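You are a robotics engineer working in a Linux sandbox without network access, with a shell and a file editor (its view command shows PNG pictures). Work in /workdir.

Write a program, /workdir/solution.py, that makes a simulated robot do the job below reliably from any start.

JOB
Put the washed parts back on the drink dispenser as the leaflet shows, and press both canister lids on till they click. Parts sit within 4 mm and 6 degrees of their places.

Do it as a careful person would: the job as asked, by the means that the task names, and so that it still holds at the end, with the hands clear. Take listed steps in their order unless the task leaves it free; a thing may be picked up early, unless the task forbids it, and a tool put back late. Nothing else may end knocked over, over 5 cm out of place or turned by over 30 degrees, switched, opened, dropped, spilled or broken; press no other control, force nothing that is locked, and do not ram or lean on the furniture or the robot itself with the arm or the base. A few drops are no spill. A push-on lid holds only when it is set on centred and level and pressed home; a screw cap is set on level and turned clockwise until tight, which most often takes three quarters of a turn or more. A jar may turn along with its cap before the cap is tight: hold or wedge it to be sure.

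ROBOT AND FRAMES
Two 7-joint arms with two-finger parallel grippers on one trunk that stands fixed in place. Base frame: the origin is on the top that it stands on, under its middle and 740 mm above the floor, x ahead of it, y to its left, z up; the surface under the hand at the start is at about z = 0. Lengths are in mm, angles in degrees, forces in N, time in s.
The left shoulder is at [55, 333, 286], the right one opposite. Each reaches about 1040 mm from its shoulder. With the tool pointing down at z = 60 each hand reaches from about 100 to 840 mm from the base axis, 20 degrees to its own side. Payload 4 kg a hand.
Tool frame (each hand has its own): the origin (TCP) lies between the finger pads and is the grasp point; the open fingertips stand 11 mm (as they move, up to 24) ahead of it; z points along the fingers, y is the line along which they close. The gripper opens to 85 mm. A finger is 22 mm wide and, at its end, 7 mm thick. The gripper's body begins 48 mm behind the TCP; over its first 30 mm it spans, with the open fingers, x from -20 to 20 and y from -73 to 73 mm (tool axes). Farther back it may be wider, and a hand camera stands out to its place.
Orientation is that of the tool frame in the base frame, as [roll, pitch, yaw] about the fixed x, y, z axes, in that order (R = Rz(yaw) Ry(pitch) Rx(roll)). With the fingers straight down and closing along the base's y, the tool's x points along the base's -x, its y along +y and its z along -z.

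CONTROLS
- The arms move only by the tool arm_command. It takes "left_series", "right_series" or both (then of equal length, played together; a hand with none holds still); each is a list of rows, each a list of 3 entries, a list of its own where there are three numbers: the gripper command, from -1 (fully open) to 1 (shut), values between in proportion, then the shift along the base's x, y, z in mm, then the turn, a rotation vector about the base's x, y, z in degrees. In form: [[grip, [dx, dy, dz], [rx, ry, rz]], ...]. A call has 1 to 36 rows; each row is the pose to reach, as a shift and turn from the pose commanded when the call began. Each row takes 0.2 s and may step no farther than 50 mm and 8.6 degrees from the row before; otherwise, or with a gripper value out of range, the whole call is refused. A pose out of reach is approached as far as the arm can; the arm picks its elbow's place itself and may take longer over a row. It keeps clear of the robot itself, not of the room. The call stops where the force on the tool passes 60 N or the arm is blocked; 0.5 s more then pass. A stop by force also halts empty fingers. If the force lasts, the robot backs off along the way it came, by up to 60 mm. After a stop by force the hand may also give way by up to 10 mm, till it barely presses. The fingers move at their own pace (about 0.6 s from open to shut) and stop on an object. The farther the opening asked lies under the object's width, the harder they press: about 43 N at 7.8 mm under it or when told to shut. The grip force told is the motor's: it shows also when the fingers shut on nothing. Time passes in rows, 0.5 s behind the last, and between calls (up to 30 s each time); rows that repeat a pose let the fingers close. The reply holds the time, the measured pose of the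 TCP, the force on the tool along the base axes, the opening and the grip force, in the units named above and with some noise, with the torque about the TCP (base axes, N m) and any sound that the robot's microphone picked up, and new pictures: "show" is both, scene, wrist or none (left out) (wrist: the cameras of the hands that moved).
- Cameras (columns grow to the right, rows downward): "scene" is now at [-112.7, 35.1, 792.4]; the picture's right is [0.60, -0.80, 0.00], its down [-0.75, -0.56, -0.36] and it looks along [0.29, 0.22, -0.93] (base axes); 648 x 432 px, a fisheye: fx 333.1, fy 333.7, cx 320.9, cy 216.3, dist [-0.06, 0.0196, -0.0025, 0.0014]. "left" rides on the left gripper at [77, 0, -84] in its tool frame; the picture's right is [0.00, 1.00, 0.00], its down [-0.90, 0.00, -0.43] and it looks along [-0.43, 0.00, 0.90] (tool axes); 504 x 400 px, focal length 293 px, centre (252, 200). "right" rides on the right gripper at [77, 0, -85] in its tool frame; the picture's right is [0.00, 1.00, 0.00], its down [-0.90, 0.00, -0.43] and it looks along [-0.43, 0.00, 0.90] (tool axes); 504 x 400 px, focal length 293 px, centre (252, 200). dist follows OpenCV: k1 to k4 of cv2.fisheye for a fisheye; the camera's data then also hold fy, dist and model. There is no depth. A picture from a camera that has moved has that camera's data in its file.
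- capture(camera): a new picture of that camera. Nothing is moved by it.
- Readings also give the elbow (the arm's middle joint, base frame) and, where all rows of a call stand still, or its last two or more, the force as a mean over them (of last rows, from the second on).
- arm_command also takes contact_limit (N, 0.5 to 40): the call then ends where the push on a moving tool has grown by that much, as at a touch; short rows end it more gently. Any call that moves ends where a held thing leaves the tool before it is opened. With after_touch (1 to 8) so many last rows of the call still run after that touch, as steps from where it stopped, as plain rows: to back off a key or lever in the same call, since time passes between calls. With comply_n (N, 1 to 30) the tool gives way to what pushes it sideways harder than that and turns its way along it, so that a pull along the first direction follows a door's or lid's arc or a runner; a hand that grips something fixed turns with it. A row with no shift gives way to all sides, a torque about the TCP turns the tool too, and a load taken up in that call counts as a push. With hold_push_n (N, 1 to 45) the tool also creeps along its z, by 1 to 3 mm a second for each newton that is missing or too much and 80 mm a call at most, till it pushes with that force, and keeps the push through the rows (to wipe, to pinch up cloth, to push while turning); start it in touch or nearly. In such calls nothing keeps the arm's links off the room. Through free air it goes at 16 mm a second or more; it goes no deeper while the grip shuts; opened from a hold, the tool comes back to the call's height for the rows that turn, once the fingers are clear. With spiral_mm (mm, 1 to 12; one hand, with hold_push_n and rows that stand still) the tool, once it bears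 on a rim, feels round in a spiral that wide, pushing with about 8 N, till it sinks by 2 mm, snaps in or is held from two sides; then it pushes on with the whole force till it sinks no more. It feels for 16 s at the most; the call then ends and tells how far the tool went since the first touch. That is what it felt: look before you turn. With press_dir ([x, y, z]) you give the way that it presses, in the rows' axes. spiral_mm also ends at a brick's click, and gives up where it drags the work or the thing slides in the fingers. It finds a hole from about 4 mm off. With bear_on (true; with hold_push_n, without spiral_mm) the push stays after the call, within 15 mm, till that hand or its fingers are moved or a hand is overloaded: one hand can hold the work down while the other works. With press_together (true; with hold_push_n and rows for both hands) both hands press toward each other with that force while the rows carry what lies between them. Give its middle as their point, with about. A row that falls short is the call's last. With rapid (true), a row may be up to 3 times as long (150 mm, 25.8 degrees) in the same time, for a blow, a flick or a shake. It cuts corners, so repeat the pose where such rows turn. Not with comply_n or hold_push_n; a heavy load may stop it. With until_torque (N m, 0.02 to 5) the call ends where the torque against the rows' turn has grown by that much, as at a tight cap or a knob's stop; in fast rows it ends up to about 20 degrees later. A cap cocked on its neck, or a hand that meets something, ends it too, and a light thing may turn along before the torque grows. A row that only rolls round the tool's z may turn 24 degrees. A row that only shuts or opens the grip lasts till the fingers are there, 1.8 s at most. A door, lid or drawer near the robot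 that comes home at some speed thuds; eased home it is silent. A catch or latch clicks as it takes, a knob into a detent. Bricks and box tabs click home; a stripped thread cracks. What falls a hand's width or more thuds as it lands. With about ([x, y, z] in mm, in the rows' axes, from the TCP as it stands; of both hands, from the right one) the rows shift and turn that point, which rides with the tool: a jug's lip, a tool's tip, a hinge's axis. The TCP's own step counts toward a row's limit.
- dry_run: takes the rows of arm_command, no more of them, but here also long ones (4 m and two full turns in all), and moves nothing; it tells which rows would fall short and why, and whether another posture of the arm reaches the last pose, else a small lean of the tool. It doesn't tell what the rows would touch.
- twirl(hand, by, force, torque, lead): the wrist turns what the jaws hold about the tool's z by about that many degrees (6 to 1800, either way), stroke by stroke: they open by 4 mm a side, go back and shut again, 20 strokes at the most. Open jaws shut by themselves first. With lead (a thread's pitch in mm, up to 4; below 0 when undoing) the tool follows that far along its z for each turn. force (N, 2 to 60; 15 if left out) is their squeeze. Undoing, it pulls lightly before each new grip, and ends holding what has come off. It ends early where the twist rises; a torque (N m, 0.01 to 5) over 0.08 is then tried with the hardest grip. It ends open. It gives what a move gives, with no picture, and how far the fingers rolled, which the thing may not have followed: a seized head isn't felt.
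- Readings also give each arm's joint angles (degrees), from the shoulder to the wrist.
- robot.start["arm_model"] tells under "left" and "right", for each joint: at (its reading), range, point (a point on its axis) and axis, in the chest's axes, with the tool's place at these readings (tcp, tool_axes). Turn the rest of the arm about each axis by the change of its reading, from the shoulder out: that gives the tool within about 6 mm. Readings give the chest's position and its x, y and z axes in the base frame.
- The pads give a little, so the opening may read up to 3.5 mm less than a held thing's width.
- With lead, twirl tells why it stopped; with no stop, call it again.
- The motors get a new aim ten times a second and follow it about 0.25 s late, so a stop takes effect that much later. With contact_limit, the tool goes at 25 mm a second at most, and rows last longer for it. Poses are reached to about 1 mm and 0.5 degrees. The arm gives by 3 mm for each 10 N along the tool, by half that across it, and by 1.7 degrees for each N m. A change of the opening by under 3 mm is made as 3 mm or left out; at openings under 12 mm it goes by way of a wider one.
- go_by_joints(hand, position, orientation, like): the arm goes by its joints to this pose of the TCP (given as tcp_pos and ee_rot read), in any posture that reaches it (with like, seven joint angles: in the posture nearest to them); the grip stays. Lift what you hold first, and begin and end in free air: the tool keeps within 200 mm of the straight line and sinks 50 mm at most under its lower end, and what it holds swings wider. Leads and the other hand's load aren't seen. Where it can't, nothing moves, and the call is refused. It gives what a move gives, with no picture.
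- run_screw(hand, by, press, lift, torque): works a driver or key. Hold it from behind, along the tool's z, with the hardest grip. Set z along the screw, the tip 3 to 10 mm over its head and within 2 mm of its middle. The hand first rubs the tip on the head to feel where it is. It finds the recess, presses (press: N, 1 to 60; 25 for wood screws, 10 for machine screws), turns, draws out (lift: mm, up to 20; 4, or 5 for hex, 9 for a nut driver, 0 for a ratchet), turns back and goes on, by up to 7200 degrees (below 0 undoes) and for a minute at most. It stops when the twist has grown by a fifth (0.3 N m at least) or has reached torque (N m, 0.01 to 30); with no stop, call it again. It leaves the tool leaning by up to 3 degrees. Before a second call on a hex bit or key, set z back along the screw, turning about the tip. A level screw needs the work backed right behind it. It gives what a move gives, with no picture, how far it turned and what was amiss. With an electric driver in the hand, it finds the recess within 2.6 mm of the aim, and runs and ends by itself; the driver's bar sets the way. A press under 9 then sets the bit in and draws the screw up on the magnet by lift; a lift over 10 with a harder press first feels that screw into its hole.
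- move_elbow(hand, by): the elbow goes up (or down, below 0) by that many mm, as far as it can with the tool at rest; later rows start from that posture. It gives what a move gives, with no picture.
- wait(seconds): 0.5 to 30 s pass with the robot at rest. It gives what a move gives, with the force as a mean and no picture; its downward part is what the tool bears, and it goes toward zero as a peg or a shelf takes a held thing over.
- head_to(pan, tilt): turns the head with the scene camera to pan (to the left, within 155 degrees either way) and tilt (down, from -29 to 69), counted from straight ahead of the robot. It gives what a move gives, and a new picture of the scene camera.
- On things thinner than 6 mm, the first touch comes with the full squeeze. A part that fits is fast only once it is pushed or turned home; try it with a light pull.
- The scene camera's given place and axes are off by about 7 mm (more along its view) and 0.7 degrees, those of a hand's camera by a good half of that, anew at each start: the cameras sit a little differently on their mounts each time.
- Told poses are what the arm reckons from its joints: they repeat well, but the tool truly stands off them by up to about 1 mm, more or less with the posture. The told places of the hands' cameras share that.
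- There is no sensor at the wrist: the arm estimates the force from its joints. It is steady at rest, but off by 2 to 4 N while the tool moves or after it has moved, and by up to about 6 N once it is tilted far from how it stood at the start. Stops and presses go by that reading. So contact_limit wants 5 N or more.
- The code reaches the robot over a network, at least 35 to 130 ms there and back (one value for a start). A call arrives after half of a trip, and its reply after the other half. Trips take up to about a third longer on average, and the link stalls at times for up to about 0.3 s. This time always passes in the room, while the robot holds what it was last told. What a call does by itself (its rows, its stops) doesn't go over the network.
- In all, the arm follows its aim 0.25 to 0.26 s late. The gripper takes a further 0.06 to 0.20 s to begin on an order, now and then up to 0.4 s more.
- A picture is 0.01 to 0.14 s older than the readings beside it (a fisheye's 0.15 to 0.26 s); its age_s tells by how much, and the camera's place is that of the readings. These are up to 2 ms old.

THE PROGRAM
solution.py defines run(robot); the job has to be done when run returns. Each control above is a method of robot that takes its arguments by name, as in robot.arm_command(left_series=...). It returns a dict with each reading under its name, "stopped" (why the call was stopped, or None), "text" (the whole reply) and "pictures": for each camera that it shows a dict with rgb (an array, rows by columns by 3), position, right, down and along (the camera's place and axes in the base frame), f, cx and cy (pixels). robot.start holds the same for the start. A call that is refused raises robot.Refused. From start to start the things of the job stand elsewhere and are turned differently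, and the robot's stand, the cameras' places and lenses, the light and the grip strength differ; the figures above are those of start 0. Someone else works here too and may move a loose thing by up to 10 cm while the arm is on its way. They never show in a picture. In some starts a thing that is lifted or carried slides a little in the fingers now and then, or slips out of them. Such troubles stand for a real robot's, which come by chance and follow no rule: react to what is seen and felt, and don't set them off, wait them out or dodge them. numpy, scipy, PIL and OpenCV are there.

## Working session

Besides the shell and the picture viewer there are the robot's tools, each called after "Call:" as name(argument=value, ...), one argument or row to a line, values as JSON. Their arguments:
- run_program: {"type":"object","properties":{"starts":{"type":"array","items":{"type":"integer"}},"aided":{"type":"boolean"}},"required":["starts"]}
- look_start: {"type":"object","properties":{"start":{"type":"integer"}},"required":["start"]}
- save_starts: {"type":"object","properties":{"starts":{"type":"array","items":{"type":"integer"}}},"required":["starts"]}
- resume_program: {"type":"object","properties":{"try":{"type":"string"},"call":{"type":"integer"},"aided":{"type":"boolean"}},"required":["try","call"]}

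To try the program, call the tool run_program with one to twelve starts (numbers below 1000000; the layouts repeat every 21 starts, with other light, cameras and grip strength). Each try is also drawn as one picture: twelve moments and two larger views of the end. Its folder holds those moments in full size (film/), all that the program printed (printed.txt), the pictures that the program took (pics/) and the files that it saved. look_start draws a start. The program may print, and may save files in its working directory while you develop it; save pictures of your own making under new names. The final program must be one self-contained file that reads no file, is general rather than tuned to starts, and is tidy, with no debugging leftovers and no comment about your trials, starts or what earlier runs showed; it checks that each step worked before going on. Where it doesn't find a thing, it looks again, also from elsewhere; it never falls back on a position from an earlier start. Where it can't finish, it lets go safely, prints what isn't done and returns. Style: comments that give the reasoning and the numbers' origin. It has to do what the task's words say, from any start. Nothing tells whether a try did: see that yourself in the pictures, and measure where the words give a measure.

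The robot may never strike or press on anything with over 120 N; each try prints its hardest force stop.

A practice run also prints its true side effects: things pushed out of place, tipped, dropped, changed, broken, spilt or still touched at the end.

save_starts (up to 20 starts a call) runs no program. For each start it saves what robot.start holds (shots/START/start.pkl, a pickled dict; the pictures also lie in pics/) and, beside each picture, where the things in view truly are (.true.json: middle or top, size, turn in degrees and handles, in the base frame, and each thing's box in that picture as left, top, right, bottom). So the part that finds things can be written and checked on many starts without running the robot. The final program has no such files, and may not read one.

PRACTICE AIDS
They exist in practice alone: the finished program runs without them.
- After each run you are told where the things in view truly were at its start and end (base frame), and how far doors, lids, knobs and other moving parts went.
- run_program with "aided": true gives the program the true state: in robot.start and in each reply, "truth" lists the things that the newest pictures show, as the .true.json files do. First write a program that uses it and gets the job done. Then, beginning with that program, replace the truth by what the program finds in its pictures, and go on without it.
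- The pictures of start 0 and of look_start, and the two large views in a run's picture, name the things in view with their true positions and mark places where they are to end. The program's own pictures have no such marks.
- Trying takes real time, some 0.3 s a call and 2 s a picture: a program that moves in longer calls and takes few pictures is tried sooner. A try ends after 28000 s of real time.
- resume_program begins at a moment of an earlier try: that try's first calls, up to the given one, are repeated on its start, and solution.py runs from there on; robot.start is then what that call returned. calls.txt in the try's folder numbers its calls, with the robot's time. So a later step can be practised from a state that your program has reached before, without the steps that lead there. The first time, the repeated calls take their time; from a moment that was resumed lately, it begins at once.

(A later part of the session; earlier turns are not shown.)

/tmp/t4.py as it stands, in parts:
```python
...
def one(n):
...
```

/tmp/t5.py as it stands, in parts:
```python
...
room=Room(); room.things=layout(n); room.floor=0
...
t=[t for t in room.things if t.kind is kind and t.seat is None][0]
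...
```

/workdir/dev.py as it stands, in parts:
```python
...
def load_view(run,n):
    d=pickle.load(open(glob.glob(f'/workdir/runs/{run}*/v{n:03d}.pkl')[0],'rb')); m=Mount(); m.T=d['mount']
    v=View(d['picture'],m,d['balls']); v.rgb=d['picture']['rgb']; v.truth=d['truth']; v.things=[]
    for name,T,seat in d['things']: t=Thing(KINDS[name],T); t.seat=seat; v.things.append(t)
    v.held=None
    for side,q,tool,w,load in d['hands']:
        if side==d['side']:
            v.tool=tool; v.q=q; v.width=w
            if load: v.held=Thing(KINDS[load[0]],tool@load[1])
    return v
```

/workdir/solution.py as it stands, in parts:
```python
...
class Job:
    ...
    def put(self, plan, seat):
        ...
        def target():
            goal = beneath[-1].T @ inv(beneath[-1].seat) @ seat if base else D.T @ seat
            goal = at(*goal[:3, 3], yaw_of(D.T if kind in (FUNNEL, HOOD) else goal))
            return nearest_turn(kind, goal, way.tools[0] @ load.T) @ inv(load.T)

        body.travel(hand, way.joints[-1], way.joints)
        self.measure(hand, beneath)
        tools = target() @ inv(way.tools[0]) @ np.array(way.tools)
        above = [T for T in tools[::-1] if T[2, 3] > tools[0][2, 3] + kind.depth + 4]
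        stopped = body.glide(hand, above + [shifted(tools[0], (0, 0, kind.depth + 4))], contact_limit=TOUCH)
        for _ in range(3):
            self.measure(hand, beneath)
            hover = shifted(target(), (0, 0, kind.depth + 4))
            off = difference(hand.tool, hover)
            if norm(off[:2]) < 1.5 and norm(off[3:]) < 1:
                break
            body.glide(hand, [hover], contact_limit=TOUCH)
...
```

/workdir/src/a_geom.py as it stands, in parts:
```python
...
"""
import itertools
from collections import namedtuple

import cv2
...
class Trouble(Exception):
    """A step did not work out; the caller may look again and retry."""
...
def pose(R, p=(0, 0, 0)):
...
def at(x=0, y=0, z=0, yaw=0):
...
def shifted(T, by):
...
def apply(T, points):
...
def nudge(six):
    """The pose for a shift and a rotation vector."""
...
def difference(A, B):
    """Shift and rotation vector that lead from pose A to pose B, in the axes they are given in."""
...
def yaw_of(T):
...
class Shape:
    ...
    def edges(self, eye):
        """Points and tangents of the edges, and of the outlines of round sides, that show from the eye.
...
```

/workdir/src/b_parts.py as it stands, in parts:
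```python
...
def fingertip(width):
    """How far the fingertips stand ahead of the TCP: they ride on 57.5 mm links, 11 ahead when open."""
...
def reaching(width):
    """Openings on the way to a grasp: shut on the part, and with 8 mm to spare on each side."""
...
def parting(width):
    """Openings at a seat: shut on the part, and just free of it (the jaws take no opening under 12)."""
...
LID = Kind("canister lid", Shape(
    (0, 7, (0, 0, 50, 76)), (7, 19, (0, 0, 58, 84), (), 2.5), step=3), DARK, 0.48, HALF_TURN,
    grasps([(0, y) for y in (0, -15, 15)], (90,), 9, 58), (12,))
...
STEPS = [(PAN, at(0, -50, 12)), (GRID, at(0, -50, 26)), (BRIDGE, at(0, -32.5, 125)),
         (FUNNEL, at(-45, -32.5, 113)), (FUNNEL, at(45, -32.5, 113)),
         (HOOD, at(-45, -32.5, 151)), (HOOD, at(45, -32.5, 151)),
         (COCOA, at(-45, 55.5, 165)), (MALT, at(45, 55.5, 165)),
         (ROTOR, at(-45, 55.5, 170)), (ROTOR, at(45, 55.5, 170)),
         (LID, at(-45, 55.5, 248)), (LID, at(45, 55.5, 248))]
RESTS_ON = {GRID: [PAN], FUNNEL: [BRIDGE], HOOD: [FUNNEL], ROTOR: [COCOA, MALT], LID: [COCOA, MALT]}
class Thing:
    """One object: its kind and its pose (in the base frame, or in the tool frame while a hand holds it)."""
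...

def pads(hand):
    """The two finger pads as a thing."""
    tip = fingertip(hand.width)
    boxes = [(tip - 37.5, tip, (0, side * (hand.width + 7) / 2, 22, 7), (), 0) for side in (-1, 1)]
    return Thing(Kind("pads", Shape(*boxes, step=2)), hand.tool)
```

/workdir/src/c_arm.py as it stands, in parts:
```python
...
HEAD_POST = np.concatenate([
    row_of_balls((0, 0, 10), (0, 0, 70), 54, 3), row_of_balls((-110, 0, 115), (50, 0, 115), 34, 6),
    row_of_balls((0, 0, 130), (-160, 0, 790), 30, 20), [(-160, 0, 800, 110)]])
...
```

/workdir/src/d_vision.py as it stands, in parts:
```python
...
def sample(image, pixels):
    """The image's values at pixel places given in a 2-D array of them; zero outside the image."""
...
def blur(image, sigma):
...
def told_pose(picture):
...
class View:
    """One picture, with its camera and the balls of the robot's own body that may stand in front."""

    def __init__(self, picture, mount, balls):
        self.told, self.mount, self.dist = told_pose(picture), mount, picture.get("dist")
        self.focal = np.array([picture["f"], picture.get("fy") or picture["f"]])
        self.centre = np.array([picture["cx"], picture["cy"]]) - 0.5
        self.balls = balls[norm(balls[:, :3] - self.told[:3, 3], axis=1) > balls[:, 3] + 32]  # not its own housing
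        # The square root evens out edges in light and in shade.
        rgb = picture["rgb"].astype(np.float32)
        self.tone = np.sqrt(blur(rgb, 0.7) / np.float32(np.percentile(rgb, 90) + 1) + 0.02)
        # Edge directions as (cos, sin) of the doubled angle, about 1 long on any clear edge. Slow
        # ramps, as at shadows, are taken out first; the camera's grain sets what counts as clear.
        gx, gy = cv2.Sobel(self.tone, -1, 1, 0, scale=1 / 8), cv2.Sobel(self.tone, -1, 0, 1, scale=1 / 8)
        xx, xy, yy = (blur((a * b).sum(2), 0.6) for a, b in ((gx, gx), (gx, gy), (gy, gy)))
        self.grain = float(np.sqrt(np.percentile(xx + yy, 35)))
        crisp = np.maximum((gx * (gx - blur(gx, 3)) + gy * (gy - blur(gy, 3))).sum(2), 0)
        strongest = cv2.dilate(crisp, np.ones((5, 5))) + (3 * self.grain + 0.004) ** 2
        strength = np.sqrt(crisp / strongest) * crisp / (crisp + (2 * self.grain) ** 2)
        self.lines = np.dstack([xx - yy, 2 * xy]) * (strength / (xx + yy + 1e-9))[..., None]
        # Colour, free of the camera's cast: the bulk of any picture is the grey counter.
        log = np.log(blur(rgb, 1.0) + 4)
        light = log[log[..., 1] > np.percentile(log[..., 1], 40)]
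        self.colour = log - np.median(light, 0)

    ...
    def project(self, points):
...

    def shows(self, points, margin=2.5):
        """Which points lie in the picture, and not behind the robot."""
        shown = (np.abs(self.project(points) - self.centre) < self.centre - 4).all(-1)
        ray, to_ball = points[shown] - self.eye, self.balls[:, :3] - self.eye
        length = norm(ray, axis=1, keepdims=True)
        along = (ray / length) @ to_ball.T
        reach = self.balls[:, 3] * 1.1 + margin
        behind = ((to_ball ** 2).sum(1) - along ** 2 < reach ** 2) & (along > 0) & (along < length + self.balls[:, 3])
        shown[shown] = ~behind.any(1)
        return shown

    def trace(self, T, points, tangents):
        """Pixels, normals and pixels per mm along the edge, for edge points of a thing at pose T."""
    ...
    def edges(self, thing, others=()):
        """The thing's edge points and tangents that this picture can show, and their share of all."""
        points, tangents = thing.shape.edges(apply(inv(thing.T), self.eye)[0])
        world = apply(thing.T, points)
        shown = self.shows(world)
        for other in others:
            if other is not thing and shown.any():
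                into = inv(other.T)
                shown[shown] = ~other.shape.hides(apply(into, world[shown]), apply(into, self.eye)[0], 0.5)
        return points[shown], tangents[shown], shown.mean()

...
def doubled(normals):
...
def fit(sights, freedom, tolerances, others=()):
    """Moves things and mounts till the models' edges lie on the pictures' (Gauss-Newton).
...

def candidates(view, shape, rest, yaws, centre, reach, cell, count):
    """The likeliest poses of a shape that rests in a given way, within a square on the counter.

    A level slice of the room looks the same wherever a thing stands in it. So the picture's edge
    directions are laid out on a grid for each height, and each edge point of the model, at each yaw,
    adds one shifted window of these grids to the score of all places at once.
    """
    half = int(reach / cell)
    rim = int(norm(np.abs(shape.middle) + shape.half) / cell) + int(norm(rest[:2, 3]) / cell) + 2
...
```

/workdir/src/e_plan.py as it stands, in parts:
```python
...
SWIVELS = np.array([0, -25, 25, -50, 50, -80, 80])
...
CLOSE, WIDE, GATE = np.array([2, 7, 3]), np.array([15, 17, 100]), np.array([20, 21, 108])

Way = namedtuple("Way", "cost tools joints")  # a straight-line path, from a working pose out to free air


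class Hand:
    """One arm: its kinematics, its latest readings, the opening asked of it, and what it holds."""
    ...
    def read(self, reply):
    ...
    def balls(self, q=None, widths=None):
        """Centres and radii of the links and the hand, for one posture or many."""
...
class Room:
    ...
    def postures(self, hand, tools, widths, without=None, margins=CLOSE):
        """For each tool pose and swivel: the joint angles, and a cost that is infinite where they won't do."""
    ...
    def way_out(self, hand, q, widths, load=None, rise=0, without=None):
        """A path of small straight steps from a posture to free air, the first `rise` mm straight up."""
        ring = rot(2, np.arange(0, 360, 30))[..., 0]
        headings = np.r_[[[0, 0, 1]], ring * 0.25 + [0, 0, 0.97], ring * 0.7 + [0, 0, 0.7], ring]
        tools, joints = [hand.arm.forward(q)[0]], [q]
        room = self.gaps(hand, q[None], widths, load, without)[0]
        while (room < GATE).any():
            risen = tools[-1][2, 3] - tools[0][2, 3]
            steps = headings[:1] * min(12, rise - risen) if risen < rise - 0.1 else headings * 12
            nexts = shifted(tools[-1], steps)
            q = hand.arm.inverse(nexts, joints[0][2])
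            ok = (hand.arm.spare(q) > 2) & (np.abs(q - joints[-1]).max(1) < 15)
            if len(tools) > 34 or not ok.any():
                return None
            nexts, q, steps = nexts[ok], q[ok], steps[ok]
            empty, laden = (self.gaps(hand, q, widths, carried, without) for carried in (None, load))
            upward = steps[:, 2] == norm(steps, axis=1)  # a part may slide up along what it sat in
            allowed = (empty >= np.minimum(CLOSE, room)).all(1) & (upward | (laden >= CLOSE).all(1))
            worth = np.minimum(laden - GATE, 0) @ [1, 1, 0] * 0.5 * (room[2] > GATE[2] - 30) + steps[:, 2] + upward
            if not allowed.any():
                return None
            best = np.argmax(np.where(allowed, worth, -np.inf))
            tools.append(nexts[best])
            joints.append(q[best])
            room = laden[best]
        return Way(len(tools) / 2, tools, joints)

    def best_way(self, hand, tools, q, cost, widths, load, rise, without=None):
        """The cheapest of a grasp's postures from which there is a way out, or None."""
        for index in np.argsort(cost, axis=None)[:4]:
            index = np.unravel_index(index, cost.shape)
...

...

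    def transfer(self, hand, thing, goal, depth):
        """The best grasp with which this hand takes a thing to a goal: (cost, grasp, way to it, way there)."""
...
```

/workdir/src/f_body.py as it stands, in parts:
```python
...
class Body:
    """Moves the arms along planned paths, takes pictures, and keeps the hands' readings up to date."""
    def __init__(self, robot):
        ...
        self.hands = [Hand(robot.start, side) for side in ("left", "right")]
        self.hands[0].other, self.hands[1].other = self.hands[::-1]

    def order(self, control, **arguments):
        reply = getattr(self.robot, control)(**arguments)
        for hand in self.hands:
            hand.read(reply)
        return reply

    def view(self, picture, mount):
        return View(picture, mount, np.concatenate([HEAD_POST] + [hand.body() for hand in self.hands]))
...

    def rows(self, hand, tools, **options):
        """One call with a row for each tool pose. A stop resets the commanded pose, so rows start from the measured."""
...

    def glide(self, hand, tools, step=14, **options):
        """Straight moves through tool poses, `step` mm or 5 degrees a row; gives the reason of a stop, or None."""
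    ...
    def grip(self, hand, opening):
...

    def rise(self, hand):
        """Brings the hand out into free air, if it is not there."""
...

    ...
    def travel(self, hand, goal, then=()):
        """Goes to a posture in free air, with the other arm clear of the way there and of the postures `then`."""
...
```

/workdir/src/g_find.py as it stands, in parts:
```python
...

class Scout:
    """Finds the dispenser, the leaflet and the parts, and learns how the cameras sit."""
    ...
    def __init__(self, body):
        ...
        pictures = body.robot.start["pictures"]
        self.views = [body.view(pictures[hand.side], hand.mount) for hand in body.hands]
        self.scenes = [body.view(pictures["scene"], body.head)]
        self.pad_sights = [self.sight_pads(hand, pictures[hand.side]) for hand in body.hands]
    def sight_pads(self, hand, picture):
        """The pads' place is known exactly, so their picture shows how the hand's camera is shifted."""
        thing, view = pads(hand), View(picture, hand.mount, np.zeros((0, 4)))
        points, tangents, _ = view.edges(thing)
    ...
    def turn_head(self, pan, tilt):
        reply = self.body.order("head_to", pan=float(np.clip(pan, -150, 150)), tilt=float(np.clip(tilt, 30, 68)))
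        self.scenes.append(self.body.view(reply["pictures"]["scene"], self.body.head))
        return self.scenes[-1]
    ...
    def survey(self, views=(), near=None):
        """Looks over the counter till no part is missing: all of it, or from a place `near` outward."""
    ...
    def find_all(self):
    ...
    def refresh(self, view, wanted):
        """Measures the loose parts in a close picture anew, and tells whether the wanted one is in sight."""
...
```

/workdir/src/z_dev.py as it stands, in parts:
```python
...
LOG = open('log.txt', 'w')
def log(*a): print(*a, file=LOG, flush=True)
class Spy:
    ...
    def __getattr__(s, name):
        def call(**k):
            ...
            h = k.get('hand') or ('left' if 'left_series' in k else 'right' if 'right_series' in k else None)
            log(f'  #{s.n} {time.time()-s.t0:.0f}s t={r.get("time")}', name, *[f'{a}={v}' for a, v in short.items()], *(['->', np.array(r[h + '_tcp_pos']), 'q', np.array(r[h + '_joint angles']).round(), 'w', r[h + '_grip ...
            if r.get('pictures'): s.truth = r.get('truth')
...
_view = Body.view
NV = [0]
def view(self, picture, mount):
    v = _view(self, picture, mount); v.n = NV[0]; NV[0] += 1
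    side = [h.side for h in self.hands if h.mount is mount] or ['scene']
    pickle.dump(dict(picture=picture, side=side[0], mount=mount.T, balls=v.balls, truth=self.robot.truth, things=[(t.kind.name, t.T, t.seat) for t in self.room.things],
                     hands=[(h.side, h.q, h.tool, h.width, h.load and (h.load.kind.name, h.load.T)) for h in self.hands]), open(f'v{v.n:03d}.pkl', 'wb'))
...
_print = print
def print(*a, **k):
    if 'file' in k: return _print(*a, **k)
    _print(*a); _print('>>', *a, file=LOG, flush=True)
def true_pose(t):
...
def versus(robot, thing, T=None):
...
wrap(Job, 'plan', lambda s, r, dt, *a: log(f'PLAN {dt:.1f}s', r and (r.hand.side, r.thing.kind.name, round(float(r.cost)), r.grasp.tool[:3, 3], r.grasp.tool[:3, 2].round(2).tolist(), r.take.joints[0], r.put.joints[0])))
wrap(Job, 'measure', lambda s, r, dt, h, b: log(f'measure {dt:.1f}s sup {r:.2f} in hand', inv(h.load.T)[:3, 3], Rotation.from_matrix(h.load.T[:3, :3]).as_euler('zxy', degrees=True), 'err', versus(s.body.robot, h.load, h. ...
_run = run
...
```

View /workdir/v/a.png

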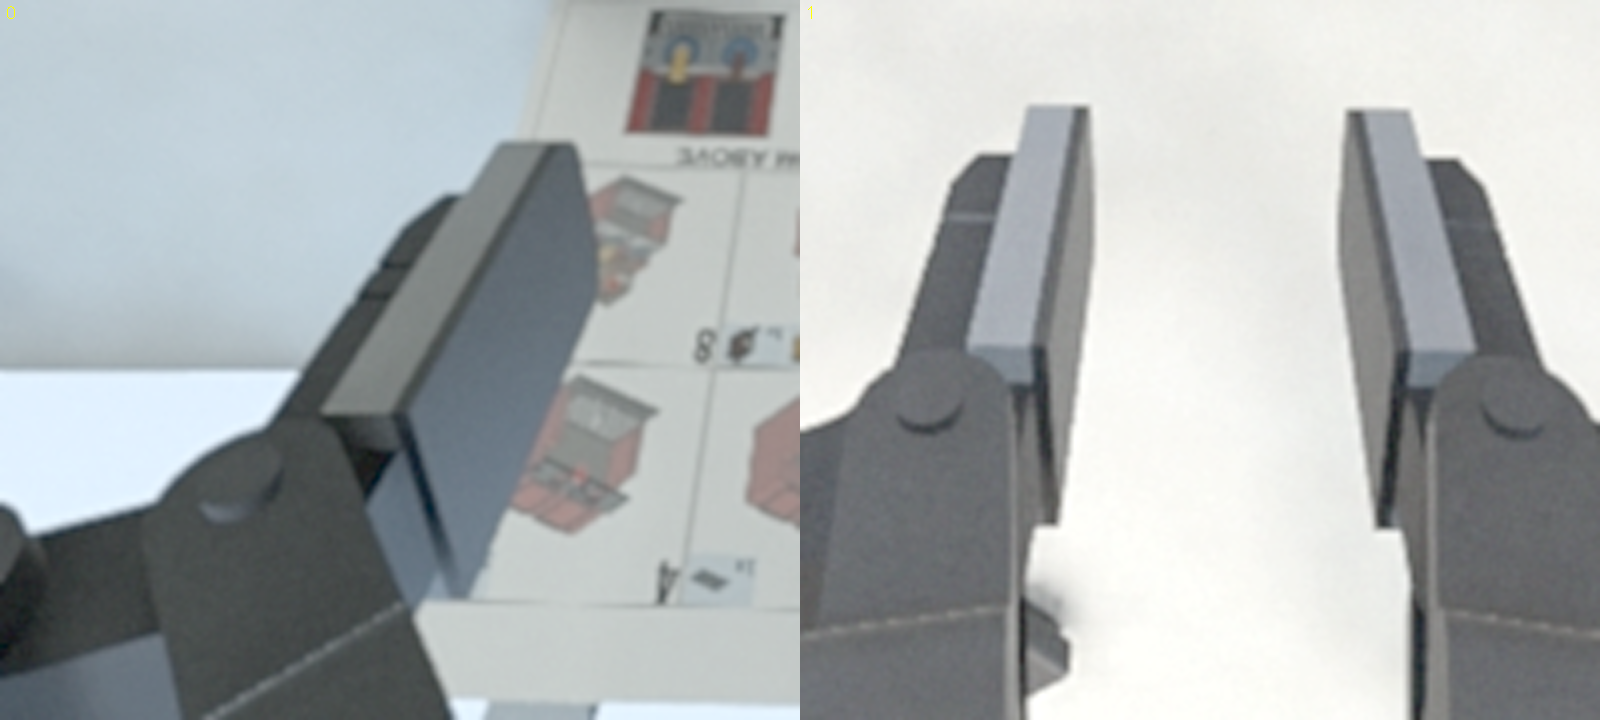

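```bash
cd /workdir; python3 - <<'E'
s=open('src/b_parts.py').read()
s=s.replace("boxes = [(tip - 37.5, tip, (0, side * (hand.width + 7) / 2, 22, 7), (), 0) for side in (-1, 1)]","boxes = [(tip - 37.5, tip - 2, (0, side * (hand.width + 7) / 2, 22, 7)) for side in (-1, 1)]")
open('src/b_parts.py','w').write(s)

s=open('src/d_vision.py').read()
s=s.replace('''    """One picture, with its camera and the balls of the robot's own body that may stand in front."""

    def __init__(self, picture, mount, balls):
''','''    """One picture, with its camera and what of the robot may stand in front: balls, and the finger pads."""

    def __init__(self, picture, mount, balls, fingers=()):
''')
s=s.replace('''        self.balls = balls[norm(balls[:, :3] - self.told[:3, 3], axis=1) > balls[:, 3] + 32]  # not its own housing
''','''        self.balls = balls[norm(balls[:, :3] - self.told[:3, 3], axis=1) > balls[:, 3] + 32]  # not its own housing
        self.fingers = fingers
''')
s=s.replace("def shows(self, points, margin=2.5):","def shows(self, points, margin=0.5):").replace("reach = self.balls[:, 3] * 1.1 + margin","reach = self.balls[:, 3] + margin")
s=s.replace("        for other in others:\n            if other is not thing and shown.any():","        for other in (*others, *self.fingers):\n            if other is not thing and shown.any():")
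s=s.replace('''def candidates(''','''def locate(view, thing, others, freedom, surprises):
    """Fits a thing where it is expected, unless the picture clearly speaks for one of some surprises.

    surprises: triples of the poses to try, the freedom to fit them with, and the support they must gain.
    Gives the support, and the number of the surprise that won (0 for none).
    """
    points, tangents, _ = view.edges(thing, others)
    _, normals, scale = view.trace(thing.T, points, tangents)
    lines, trials = blur(view.lines, 2), [(thing.T, freedom, 0, 0)]
    for number, (poses, loose, handicap) in enumerate(surprises if len(points) > 12 else (), 1):
        scores = (sample(lines, view.project(apply(poses, points))) * doubled(normals)).sum(2) @ scale
        trials += [(poses[i], loose, handicap, number) for i in np.argsort(-scores)[:3]]
    results = []
    for T, loose, handicap, number in trials:
        thing.T = T
        fit([(thing, view)], {thing: loose}, [5, 3, 2, 2, 1.5, 1.5], others)
        support = view.support(thing, others)[0]
        results.append((support - handicap, support, number, thing.T))
    _, support, number, thing.T = max(results, key=lambda result: result[0])
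    return support, number


def candidates(''')
open('src/d_vision.py','w').write(s)

s=open('src/f_body.py').read()
i=s.index('    def view(self'); j=s.index('    def rows(')
s=s[:i]+'''    def view(self, picture, hand=None):
        """A picture of a hand's camera or the head's; all but that hand itself is masked generously."""
        far = np.concatenate([HEAD_POST] + [other.body() for other in self.hands if other is not hand])
        far[:, 3] = 1.1 * far[:, 3] + 3
        if hand is None:
            return View(picture, self.head, far)
        own = hand.body()
        own[own[:, 3] > 40, 3] += 6
        fingers = pads(hand.width, told_pose(picture) @ inv(hand.sight))
        return View(picture, hand.mount, np.r_[far, own], [fingers])

    def look(self, hand):
        return self.view(self.robot.capture(camera=hand.side)["pictures"][hand.side], hand)

'''+s[j:]
s=s.replace('''        for hand in self.hands:
            hand.read(reply)
        return reply
''','''        for hand in self.hands:
            hand.read(reply)
        self.clicks += bool(re.search(r"heard:.*(snap|click)", reply["text"]))
        return reply
''')
s=s.replace('''        self.hands[0].other, self.hands[1].other = self.hands[::-1]
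''','''        self.hands[0].other, self.hands[1].other = self.hands[::-1]
        self.clicks = 0
''')
open('src/f_body.py','w').write(s)
s=open('src/a_geom.py').read().replace('import itertools\n','import itertools\nimport re\n'); open('src/a_geom.py','w').write(s)
s=open('src/b_parts.py').read()
s=s.replace('''def pads(hand):
    """The two finger pads as a thing."""
    tip = fingertip(hand.width)
''','''def pads(width, tool):
    """The two finger pads as a thing."""
    tip = fingertip(width)
''').replace('(hand.width + 7)','(width + 7)').replace('step=2)), hand.tool)','step=2)), tool)')
open('src/b_parts.py','w').write(s)

s=open('src/g_find.py').read()
i=s.index('def pads('); j=s.index('class Scout')
s=s[:i]+s[j:]
s=s.replace('body.view(pictures[hand.side], hand.mount)','body.view(pictures[hand.side], hand)').replace('body.view(pictures["scene"], body.head)','body.view(pictures["scene"])').replace('self.body.view(reply["pictures"]["scene"], self.body.head)','self.body.view(reply["pictures"]["scene"])')
s=s.replace('thing, view = pads(hand), View','thing, view = pads(hand.width, hand.tool), View')
open('src/g_find.py','w').write(s)

s=open('src/e_plan.py').read()
s=s.replace("(upward | (laden >= CLOSE).all(1))","(upward | (laden >= CLOSE + [4, 0, 0]).all(1))")
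i=s.index('    def transfer(')
s=s[:i]+'''    def way_to(self, hand, load, goal, width, rise):
        """The best way for a hand that holds a load to bring it to a goal, or None."""
        tools = goal @ load.kind.turns @ inv(load.T)
        q, cost = self.postures(hand, tools, parting(width))
        cost += np.nan_to_num(np.abs(q[..., 6] - hand.q[6])) / 60
        return self.best_way(hand, q, cost, parting(width), load, rise)

    def transfer(self, hand, thing, goal, rise):
        """The best plan by which this hand takes a thing to a goal, or None."""
        kind = thing.kind
        holds = np.array([grasp.tool for grasp in kind.takes])
        ends = [T @ kind.turns @ holds[:, None] for T in (goal, thing.T)]
        q = np.zeros((2, len(holds), len(kind.turns), len(SWIVELS), 7))
        cost = np.full(q.shape[:-1], np.inf)
        for width in {grasp.width for grasp in kind.takes}:
            todo = np.array([grasp.width == width for grasp in kind.takes])
            for end, widths in enumerate((parting(width), reaching(width))):
                if todo.any():
                    q[end, todo], cost[end, todo] = self.postures(hand, ends[end][todo], widths, thing)
                    todo &= np.isfinite(cost[end]).any((1, 2))
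        cost += np.nan_to_num(np.abs(q[..., 6] - hand.q[6])) / 60  # rather not roll the wrist far
        totals = cost.min((2, 3)).sum(0) + [grasp.cost for grasp in kind.takes]
        lift = 30 if thing.T[2, 3] < 5 else kind.stages[0]  # it may have to be taken out of its seat again
        for i in np.argsort(totals)[:10]:
            if np.isfinite(totals[i]):
                grasp = kind.takes[i]
                load = Thing(kind, inv(grasp.tool))
                put = self.best_way(hand, q[0, i], cost[0, i], parting(grasp.width), load, rise, thing)
                take = put and self.best_way(hand, q[1, i], cost[1, i], reaching(grasp.width), load, lift, thing)
                if take:
                    return Plan(grasp.cost + put.cost + take.cost, hand, thing, grasp, take, put)
        return None


'''
s=s.replace("def best_way(self, hand, tools, q, cost,","def best_way(self, hand, q, cost,")
s=s.replace('''out to free air

''','''out to free air
Plan = namedtuple("Plan", "cost hand thing grasp take put")

''',1)
open('src/e_plan.py','w').write(s)
E
cat > src/h_job.py <<'E'
# ---------------------------------------------------------------------------------- the job

TOUCH = 8  # N: a stop at this push is clear of the arm's 2 to 4 N of force error, and harms nothing
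PRESS = 36  # N: push fits go home under 6 to 30 N

# How a part may slide between the jaws (tool frame), and how it may sit amiss in its seat (its own frame).
SLIDES = nudge([(x, 0, z, 0, 0, 0) for x in range(-12, 13, 2) for z in range(-8, 17, 2)])
PIVOTS = nudge([(x, 0, z, 0, turn, 0) for x in range(-12, 13, 2) for z in range(-8, 17, 2) for turn in range(-30, 31, 3)])
PERCHES = nudge([(x, y, z, a, b, 0) for x in range(-6, 7, 3) for y in range(-6, 7, 3) for z in range(3, 19, 3)
                 for a in range(-12, 13, 4) for b in range(-12, 13, 4)])


def nearest_turn(kind, goal, T):
    """Of the poses in which a part looks as it does at `goal`, the one nearest to pose T."""
    return min(goal @ kind.turns, key=lambda turned: norm(difference(T, turned)[3:]))


def near(A, B, shift, turn):
    off = difference(A, B)
    return norm(off[:3]) < shift and norm(off[3:]) < turn


class Job:
    """Takes the leaflet's steps one by one."""

    def __init__(self, robot):
        self.body = Body(robot)
        self.room, self.scout = self.body.room, Scout(self.body)

    def plan(self, things, goal, rise):
        plans = [self.room.transfer(hand, thing, goal, rise) for thing in things for hand in self.body.hands]
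        return min(filter(None, plans), key=lambda plan: plan.cost, default=None)

    def take(self, plan):
        """Picks the part up and brings it out into free air."""
        body, hand, thing, grasp, way = self.body, plan.hand, plan.thing, plan.grasp, plan.take
        planned = thing.T
        body.travel(hand, way.joints[-1], way.joints)
        body.grip(hand, reaching(grasp.width)[1])
        if thing.T[2, 3] < 5 and not self.scout.refresh(body.look(hand), thing):
            self.room.things.remove(thing)
            raise Trouble(f"the {thing.kind.name} is not where it was")
        found = nearest_turn(thing.kind, thing.T, planned)
        if not near(planned, found, 5, 5):
            raise Trouble(f"the {thing.kind.name} has been moved")
        tools = found @ inv(planned) @ np.array(way.tools)
        if body.glide(hand, tools[::-1], contact_limit=TOUCH):
            body.back_out(hand, tools)
            raise Trouble(f"the hand touched something on its way to the {thing.kind.name}")
        body.grip(hand, 0)
        if not max(grasp.width - 4, 0.8) < hand.width < grasp.width + 3:
            body.grip(hand, reaching(grasp.width)[1])
            body.back_out(hand, tools)
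            raise Trouble(f"the fingers did not close on the {thing.kind.name}")
        self.room.things.remove(thing)
        hand.load = Thing(thing.kind, inv(hand.tool) @ tools[0] @ inv(grasp.tool))
        stopped = body.glide(hand, tools[1:])
        if stopped:
            raise Trouble(f"lifting the {thing.kind.name} {stopped}")

    def measure(self, hand, beneath=()):
        """One picture shows the held part and what it goes on, so that errors of the camera cancel."""
        view, load = self.body.look(hand), hand.load
        tool = view.told @ inv(hand.sight)
        part = Thing(load.kind, tool @ load.T)
        things = self.room.things + [part]
        closing = load.T[1, :3] ** 2  # the jaws fix all but sliding between them and pivoting about their line
        held, slid, pivoted = ([*(shift - (shift - 0.3) * closing), *(pivot * closing + 0.05)]
                               for shift, pivot in ((0.3, 0), (2, 0), (2, 2)))
        support, _ = locate(view, part, things, held, [(tool @ SLIDES @ load.T, slid, 0.02),
                                                       (tool @ PIVOTS @ load.T, pivoted, 0.1)])
        load.T = inv(tool) @ part.T
        fit([(thing, view) for thing in beneath], {thing: [1, 1, 0, 0, 0, 0.3] for thing in beneath},
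            [5, 3, 2, 2, 1.5, 1.5], things)
        return support

    def lower(self, hand, way, aim, beneath, stages):
        """Brings the load down a way in stages, measuring at each; tells by how much it stays too high."""
        body = self.body
        tools = aim() @ inv(way.tools[0]) @ np.array(way.tools)
        path = [T for T in tools[::-1] if T[2, 3] > tools[0][2, 3] + stages[0]]
        for height in stages:
            if body.glide(hand, path + [shifted(aim(), (0, 0, height))], contact_limit=TOUCH):
                return hand.tool[2, 3] - aim()[2, 3]
            path = []
            for _ in range(3):
                self.measure(hand, beneath)
                hover = shifted(aim(), (0, 0, height))
                if near(hand.tool, hover, 0.7, 0.5):
                    break
                body.glide(hand, [hover], contact_limit=TOUCH)
        body.glide(hand, [shifted(aim(), (0, 0, -3))], step=3, contact_limit=TOUCH)
        return hand.tool[2, 3] - aim()[2, 3]

    def put(self, plan, seat):
        """Sets the held part into its seat and lets go."""
        body, hand, way, D = self.body, plan.hand, plan.put, self.room.dispenser
        load, kind = hand.load, hand.load.kind
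        beneath = [D] + [thing for thing in self.room.things if thing.kind in RESTS_ON.get(kind, ())
                         and thing.seat is not None and abs(thing.seat[0, 3] - seat[0, 3]) < 50]

        def aim():
            base = beneath[-1]
            goal = D.T @ seat if base is D else base.T @ inv(base.seat) @ seat
            return nearest_turn(kind, goal, way.tools[0] @ load.T) @ inv(load.T)

        body.travel(hand, way.joints[-1], way.joints)
        self.measure(hand, beneath)
        for attempt in range(3):
            short = self.lower(hand, way if attempt == 0 else Way(0, [aim()], []), aim, beneath, kind.stages[-1 if attempt else 0:])
            self.measure(hand, beneath)
            print(kind.name, "short", round(short, 1), round(hand.tool[2, 3] - aim()[2, 3], 1))
            if hand.tool[2, 3] - aim()[2, 3] < 2.5 and near(hand.tool, aim(), 6, 3):
                break
            body.glide(hand, [shifted(hand.tool, (0, 0, 8))])
        thing = Thing(kind, hand.tool @ load.T)
        body.grip(hand, parting(plan.grasp.width)[1])
        hand.load = None
        self.room.things.append(thing)
        body.glide(hand, hand.tool @ inv(way.tools[0]) @ np.array(way.tools[1:]))
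        self.inspect(hand, thing, seat)
        if kind is LID:
            self.press(hand, thing)

    def inspect(self, hand, thing, seat):
        """Looks whether a part that was let go has sunk into its seat."""
        view, D, kind = self.body.look(hand), self.room.dispenser, thing.kind
        yaw = yaw_of(D.T if len(kind.turns) > 4 else nearest_turn(kind, thing.T, D.T))
        thing.T = at(*thing.T[:2, 3], seat[2, 3], yaw)
        support, amiss = locate(view, thing, self.room.things, [2, 2, 0, 0, 0, 2],
                                [(thing.T @ PERCHES, [2, 2, 2, 2, 2, 2], 0.1)])
        print("   sits", difference(seat, inv(D.T) @ thing.T), round(support, 2), amiss)
        if not near(D.T @ seat, thing.T, 4, 4):
            raise Trouble(f"the {kind.name} does not sit in its place")
        thing.seat = seat

    def press(self, hand, lid):
        """Presses the lid's middle with the shut fingertips till it clicks."""
        body, R, clicks = self.body, hand.tool[:3, :3], self.body.clicks
        gate = hand.tool
        body.grip(hand, 0)
        corner = R @ [11 * -np.sign(R[2, 0]) * (abs(R[2, 0]) > 0.1), 0, fingertip(0)]  # the lowest, if it leans
        touch = pose(R, apply(lid.T, np.array([0, 0, 19]))[0] - corner)
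        body.glide(hand, [shifted(touch, (0, 0, 15)), shifted(touch, (0, 0, 4))], contact_limit=TOUCH)
        # The arm gives by 3 mm for each 10 N; 1 mm rows keep the push from overshooting.
        body.glide(hand, [shifted(touch, (0, 0, -15))], step=1, contact_limit=PRESS)
        print("pressed", hand.force, body.clicks - clicks)
        body.glide(hand, [shifted(touch, (0, 0, 15)), gate])

    def step(self, kind, seat):
        for _ in range(4):
            try:
                things = [thing for thing in self.room.things if thing.kind is kind and thing.seat is None]
                if not things:
                    self.scout.survey(near=self.room.dispenser.T[:3, 3])
                    continue
                amiss = [thing for thing in things if thing.T[2, 3] > 5]
                plan = self.plan(amiss or things, self.room.dispenser.T @ seat, kind.stages[0])
                if plan is None:
                    print("no plan", kind.name)
                    return
                self.take(plan)
                self.put(plan, seat)
                return
            except Trouble as trouble:
                print(trouble)
                if any(hand.load for hand in self.body.hands):
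                    raise


def run(robot):
    job = Job(robot)
    job.scout.find_all()
    for kind, seat in STEPS:
        job.step(kind, seat)
E
python3 - <<'E'
s=open('/workdir/src/f_body.py').read()
s=s.replace('''    def rise(self, hand):''','''    def back_out(self, hand, tools):
        """Leaves along a way from wherever on it the hand has stopped."""
        nearest = np.argmin(norm(tools[:, :3, 3] - hand.tool[:3, 3], axis=1))
        self.glide(hand, tools[min(nearest + 1, len(tools) - 1):])

    def rise(self, hand):''')
open('/workdir/src/f_body.py','w').write(s)
s=open('/workdir/src/z_dev.py').read()
s=s.replace('''def view(self, picture, mount):
    v = _view(self, picture, mount); v.n = NV[0]; NV[0] += 1
    side = [h.side for h in self.hands if h.mount is mount] or ['scene']
    pickle.dump(dict(picture=picture, side=side[0], mount=mount.T, balls=v.balls,''','''def view(self, picture, hand=None):
    v = _view(self, picture, hand); v.n = NV[0]; NV[0] += 1
    side = [hand.side if hand else 'scene']
    pickle.dump(dict(picture=picture, side=side[0], mount=v.mount.T, balls=v.balls, fingers=hand and (hand.width, v.fingers[0].T),''')
s=s.replace('''def log(*a): print(*a, file=LOG, flush=True)''','''def log(*a): LOG.write(' '.join(map(str, a)).replace('np.float64', '').replace('array', '').replace('([', '[').replace('])', ']') + '\\n'); LOG.flush()''')
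s=s.replace('''    _print(*a); _print('>>', *a, file=LOG, flush=True)''','''    log('>>', *a)''')
s=s.replace("*[f'{a}={v}' for a, v in r.items() if 'sound' in a or 'hear' in a])","*re.findall('heard:.*', r['text']))")
s=s.replace("lambda s, r, dt, h, b: log","lambda s, r, dt, h, b=(): log")
s=s.replace("(t.kind.name, t.T[:3, 3], round(float(yaw_of(t.T)), 1), versus(s.body.robot, t))","(t.kind.name.split()[-1], (versus(s.body.robot, t) or [0])[0])")
open('/workdir/src/z_dev.py','w').write(s)
s=open('/workdir/dev.py').read()
s=s.replace("v=View(d['picture'],m,d['balls']);","v=View(d['picture'],m,d['balls'],[pads(*d['fingers'])] if d.get('fingers') else []); v.side=d['side'];")
open('/workdir/dev.py','w').write(s)
s=open('/tmp/t4.py').read().replace('kind.depth','kind.stages[0]').replace("P=[(p[0],h.side[0],t,p)","P=[(p.cost,h.side[0],t,p)").replace('p[1].tool','p.grasp.tool'); open('/tmp/t4.py','w').write(s)
s=open('/tmp/t5.py').read().replace('kind.depth','kind.stages[0]'); open('/tmp/t5.py','w').write(s)
E
./build.sh; OMP_NUM_THREADS=1 python3 /tmp/t4.py
```

```text
0 [270. 300.]:  pan:r46/12 GRID[ 376. -175.] bri:r10/0 FUNNEL[475. 389.] FUNNEL[121. 616.] hoo:l28/12 hoo:l30/12 can:l19/0 can:l25/12 rot:l23/0 rot:l23/0 lid:l26/0 lid:r22/0 8s
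1 [450. -80.]:  PAN[913.   9.] GRID[725. -54.] bri:r21/12 fun:r37/24 FUNNEL[162. 181.] hoo:l24/0 HOOD[ 112. -173.] CANISTER[281.9 -51.1] can:l22/0 rot:l22/0 rot:l39/0 lid:r25/0 lid:r34/24 17s
2 [270. 350.]:  pan:r61/12 GRID[190. 132.] bri:l21/12 FUNNEL[406. 551.] FUNNEL[185. 864.] hoo:l28/12 hoo:l48/36 can:l36/0 can:l22/0 rot:l24/0 rot:l24/0 lid:l26/0 lid:l26/0 8s
3 [320. 650.]:  pan:l39/12 gri:l25/12 bri:l28/0 fun:l37/24 fun:l42/24 hoo:l23/0 hoo:l23/0 can:l40/0 can:l22/0 rot:l24/0 rot:l28/0 lid:l23/0 lid:l35/24 6s
4 [270. 600.]:  pan:l42/24 gri:l39/12 BRIDGE[259. 442.] fun:l36/24 FUNNEL[ 317. 1074.] hoo:l23/0 hoo:l28/12 can:l11/0 can:l19/0 rot:l22/0 ROTOR[ 124. 1123.] lid:l24/0 lid:l24/0 5s
5 [320. 350.]:  pan:r35/0 gri:r22/12 bri:l18/12 FUNNEL[ 68. 753.] FUNNEL[510. 597.] hoo:l23/0 hoo:l24/0 can:l37/0 can:l20/0 rot:l22/0 rot:l22/0 lid:l24/0 lid:l24/0 7s
6 [320. 350.]:  pan:r37/12 gri:r21/12 bri:l17/0 FUNNEL[546. 670.] FUNNEL[280. 867.] hoo:l23/0 hoo:l28/12 can:l15/0 can:l22/0 rot:l23/0 rot:l28/0 lid:l25/0 lid:l48/24 8s
7 [270. 600.]:  pan:l44/24 gri:l52/48 BRIDGE[224. 430.] fun:l37/24 FUNNEL[ 52. 832.] ? ? can:l12/0 can:l25/0 rot:l23/0 rot:l29/12 lid:l23/0 lid:l23/0 4s
8 [320. 650.]:  pan:l36/12 gri:l20/12 bri:l23/12 fun:l36/24 fun:l42/24 hoo:l23/0 hoo:l41/36 can:l44/12 can:l17/0 rot:l23/0 rot:l23/0 lid:l22/0 lid:l29/12 6s
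9 [320. 350.]:  pan:r32/0 gri:r21/12 bri:l19/12 FUNNEL[310. 744.] FUNNEL[ 85. 609.] hoo:l23/0 hoo:l24/0 can:l40/0 can:l19/0 rot:l22/0 rot:l22/0 lid:l23/0 lid:l23/0 7s
10 [320. 250.]:  pan:r33/0 gri:r21/12 bri:l19/12 FUNNEL[157. 705.] fun:l47/24 hoo:l23/0 hoo:l39/24 can:l40/12 can:l19/0 rot:l23/0 rot:l24/0 lid:l24/0 lid:r21/0 10s
11 [320. 650.]:  pan:l42/24 gri:l59/36 bri:l17/12 fun:l36/24 fun:l41/24 hoo:l23/0 ? can:l35/0 can:l17/0 ROTOR[ 461. 1110.] ? lid:l22/0 lid:l45/0 4s
12 [270. 500.]:  pan:l42/24 GRID[131. -70.] bri:l33/24 fun:l36/24 FUNNEL[491. 636.] hoo:l23/0 hoo:l26/0 can:l35/0 can:l17/0 rot:l23/0 rot:l23/0 lid:l23/0 lid:l23/0 6s
13 [270. 350.]:  pan:r61/12 GRID[232.  67.] bri:l22/12 FUNNEL[270. 816.] FUNNEL[367. 786.] hoo:l28/12 hoo:l37/12 can:l15/0 can:l23/0 rot:l23/0 rot:l24/0 lid:l24/0 lid:l26/0 8s
14 [320. 350.]:  pan:r41/12 gri:r21/12 bri:l18/12 FUNNEL[ 49. 613.] FUNNEL[367. 779.] hoo:l23/0 ? can:l12/0 can:l19/0 rot:l22/0 rot:l22/0 lid:l23/0 lid:l23/0 6s
15 [320. 450.]:  pan:r42/24 GRID[293. 178.] bri:l19/12 fun:l37/24 FUNNEL[172. 624.] hoo:l23/0 hoo:r38/24 can:l10/0 can:l21/0 rot:l23/0 rot:l30/12 lid:l23/0 lid:l29/12 7s
16 [320. 650.]:  pan:l42/24 gri:l38/24 bri:l32/12 fun:l36/24 fun:l46/24 hoo:l34/24 hoo:l34/24 can:l11/0 can:l17/0 rot:l23/0 rot:l33/12 lid:l22/0 lid:l41/12 6s
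17 [270. 350.]:  pan:r58/12 GRID[262.  79.] bri:l20/12 FUNNEL[298. 776.] FUNNEL[ 60. 867.] hoo:l28/12 hoo:l31/12 can:l28/12 can:l20/0 rot:l22/0 rot:l22/0 lid:l24/0 lid:l24/0 7s
18 [320. 300.]:  pan:r31/0 gri:r21/12 bri:r22/12 FUNNEL[234. 804.] ? hoo:l24/0 hoo:l32/12 can:l15/0 can:l22/0 rot:l23/0 rot:l23/0 lid:l24/0 lid:l24/0 8s
19 [320. 550.]:  pan:l60/24 GRID[262. 339.] bri:l44/24 fun:l36/24 ? hoo:l23/0 hoo:l23/0 can:l12/0 can:l18/0 rot:l22/0 rot:l29/12 lid:l22/0 lid:l24/0 5s
20 [270. 300.]:  pan:r46/24 GRID[150.  38.] bri:l19/12 FUNNEL[ 19. 595.] FUNNEL[283. 734.] hoo:l29/12 hoo:l28/12 can:l52/48 can:l18/0 rot:l22/0 rot:l22/0 lid:l23/0 lid:r22/0 9s
```

```bash
cd /workdir; for a in "0 1 1" "2 1 1" "12 1 0" "12 1 1" "15 1 1" "19 1 0" "19 1 1"; do echo "== $a"; python3 /tmp/t5.py $a 4 | head -5; done
```

```text
== 0 1 1
put [220. 300.  26.]
[ 0. -7. 31.] [ 0.  0. -1.] [ 95.  66.  50.  57. -46.  75. 127.] [ 3.   7.3 32.5] None
[ 0. -4. 31.] [ 0.  0. -1.] [ 94.  66.  50.  56. -46.  75. 127.] [ 0.  10.1 32.5] None
[  0. -10.  31.] [ 0.  0. -1.] [ 95.  66.  50.  57. -46.  75. 127.] [ 6.   4.5 32.5] None
[-0.  10.2 32.8] [ 0.   0.2 -1. ] [100.  65.  50.  60. -36.  67. 120.] [ 5.6  3.6 33. ] None
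== 2 1 1
put [220. 350.  26.]
[ 0. -4. 31.] [ 0.  0. -1.] [ 93.  79.  80.  36. -76.  93. 123.] [ 0.   7.7 32.5] None
[ 0. -7. 31.] [ 0.  0. -1.] [ 84.  69.  25.  36. -24.  78. 111.] [ 3.   4.8 32.5] None
[  0. -10.  31.] [ 0.  0. -1.] [ 77.  68.   0.  35.   0.  76. 103.] [ 6.   1.8 32.5] None
[ 0.  0. 31.] [ 0.  0. -1.] [ 66.  75. -50.  33.  48.  83.  89.] [-4.  11.7 32.5] None
== 12 1 0
put [220. 500.  26.]
[ 0.  7. 31.] [ 0.  0. -1.] [-95.  56. -80. 142.  74.  58. 141.] [-11.   40.   32.5] None
[ 0. 10. 31.] [ 0.  0. -1.] [-94.  56. -80. 142.  74.  58. 141.] [-14.   40.   32.5] None
[ 0.  -7.2 32.8] [-0.  -0.2 -1. ] [ -38.   26.    0.  137.   17.   27. -157.] [-14.9  40.   33. ] None
[  0.  -10.2  32.8] [-0.  -0.2 -1. ] [ 12.  52.  80. 139. -55.  51. -71.] [-14.9  40.   33. ] None
== 12 1 1
put [220. 500.  26.]
take [131. -70.   0.]
[-0.   2.1 32.8] [ 0.   0.6 -0.8] [ 33.  49. -25. 118.  -7.  45. -36.] [40.  40.   7.6] 16
[-0.  -7.9 32.8] [ 0.   0.6 -0.8] [ 50.  45.   0. 117. -27.  51. -14.] [40.  40.   7.6] 16
[ 0.  -2.1 32.8] [-0.  -0.6 -0.8] [ 33.  49. -25. 118.  -7.  45. 144.] [40.  40.   7.6] 16
== 15 1 1
put [270. 450.  26.]
take [293. 178.   0.]
[-0.   2.1 32.8] [ 0.   0.6 -0.8] [ 71.  82.   0.  18.  12. 114.  20.] [ 7.  40.   7.6] None
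[-0.   5.1 32.8] [ 0.   0.6 -0.8] [ 75.  81.  25.  21. -10. 112.  26.] [10.  40.   7.6] 12
[ 0.   0.9 32.8] [-0.  -0.6 -0.8] [ 72.  47.  25. 117.  68. -39. -43.] [40.  40.   7.6] 24
== 19 1 0
put [270. 550.  26.]
[ -0.  -15.8  32.8] [ 0.   0.2 -1. ] [-60.  25.   0. 141. -53.  13. -68.] [18.7 40.  33. ] 15
[ -0.  -12.8  32.8] [ 0.   0.2 -1. ] [-108.   59.  -80.  139.   81.   50.  152.] [18.1 40.  33. ] None
[-0.  -9.8 32.8] [ 0.   0.2 -1. ] [-107.   59.  -80.  139.   81.   50.  152.] [17.8 40.  33. ] None
[-0.  -6.8 32.8] [ 0.   0.2 -1. ] [-94.  36. -50. 139.  66.  19. 169.] [17.8 40.  33. ] None
== 19 1 1
put [270. 550.  26.]
take [262. 339.   0.]
[ 0.  17.9 32.8] [-0.  -0.6 -0.8] [ 51.  56. -25.  92.  52.   4. -20.] [40.  40.   7.6] 11
[ -0.  -17.9  32.8] [ 0.   0.6 -0.8] [ 51.  56. -25.  92.  52.   4. 160.] [40.  40.   7.6] None
[ -0.  -14.9  32.8] [ 0.   0.6 -0.8] [ 52.  56. -25.  92.  49.   4. 163.] [40.  40.   7.6] None
```

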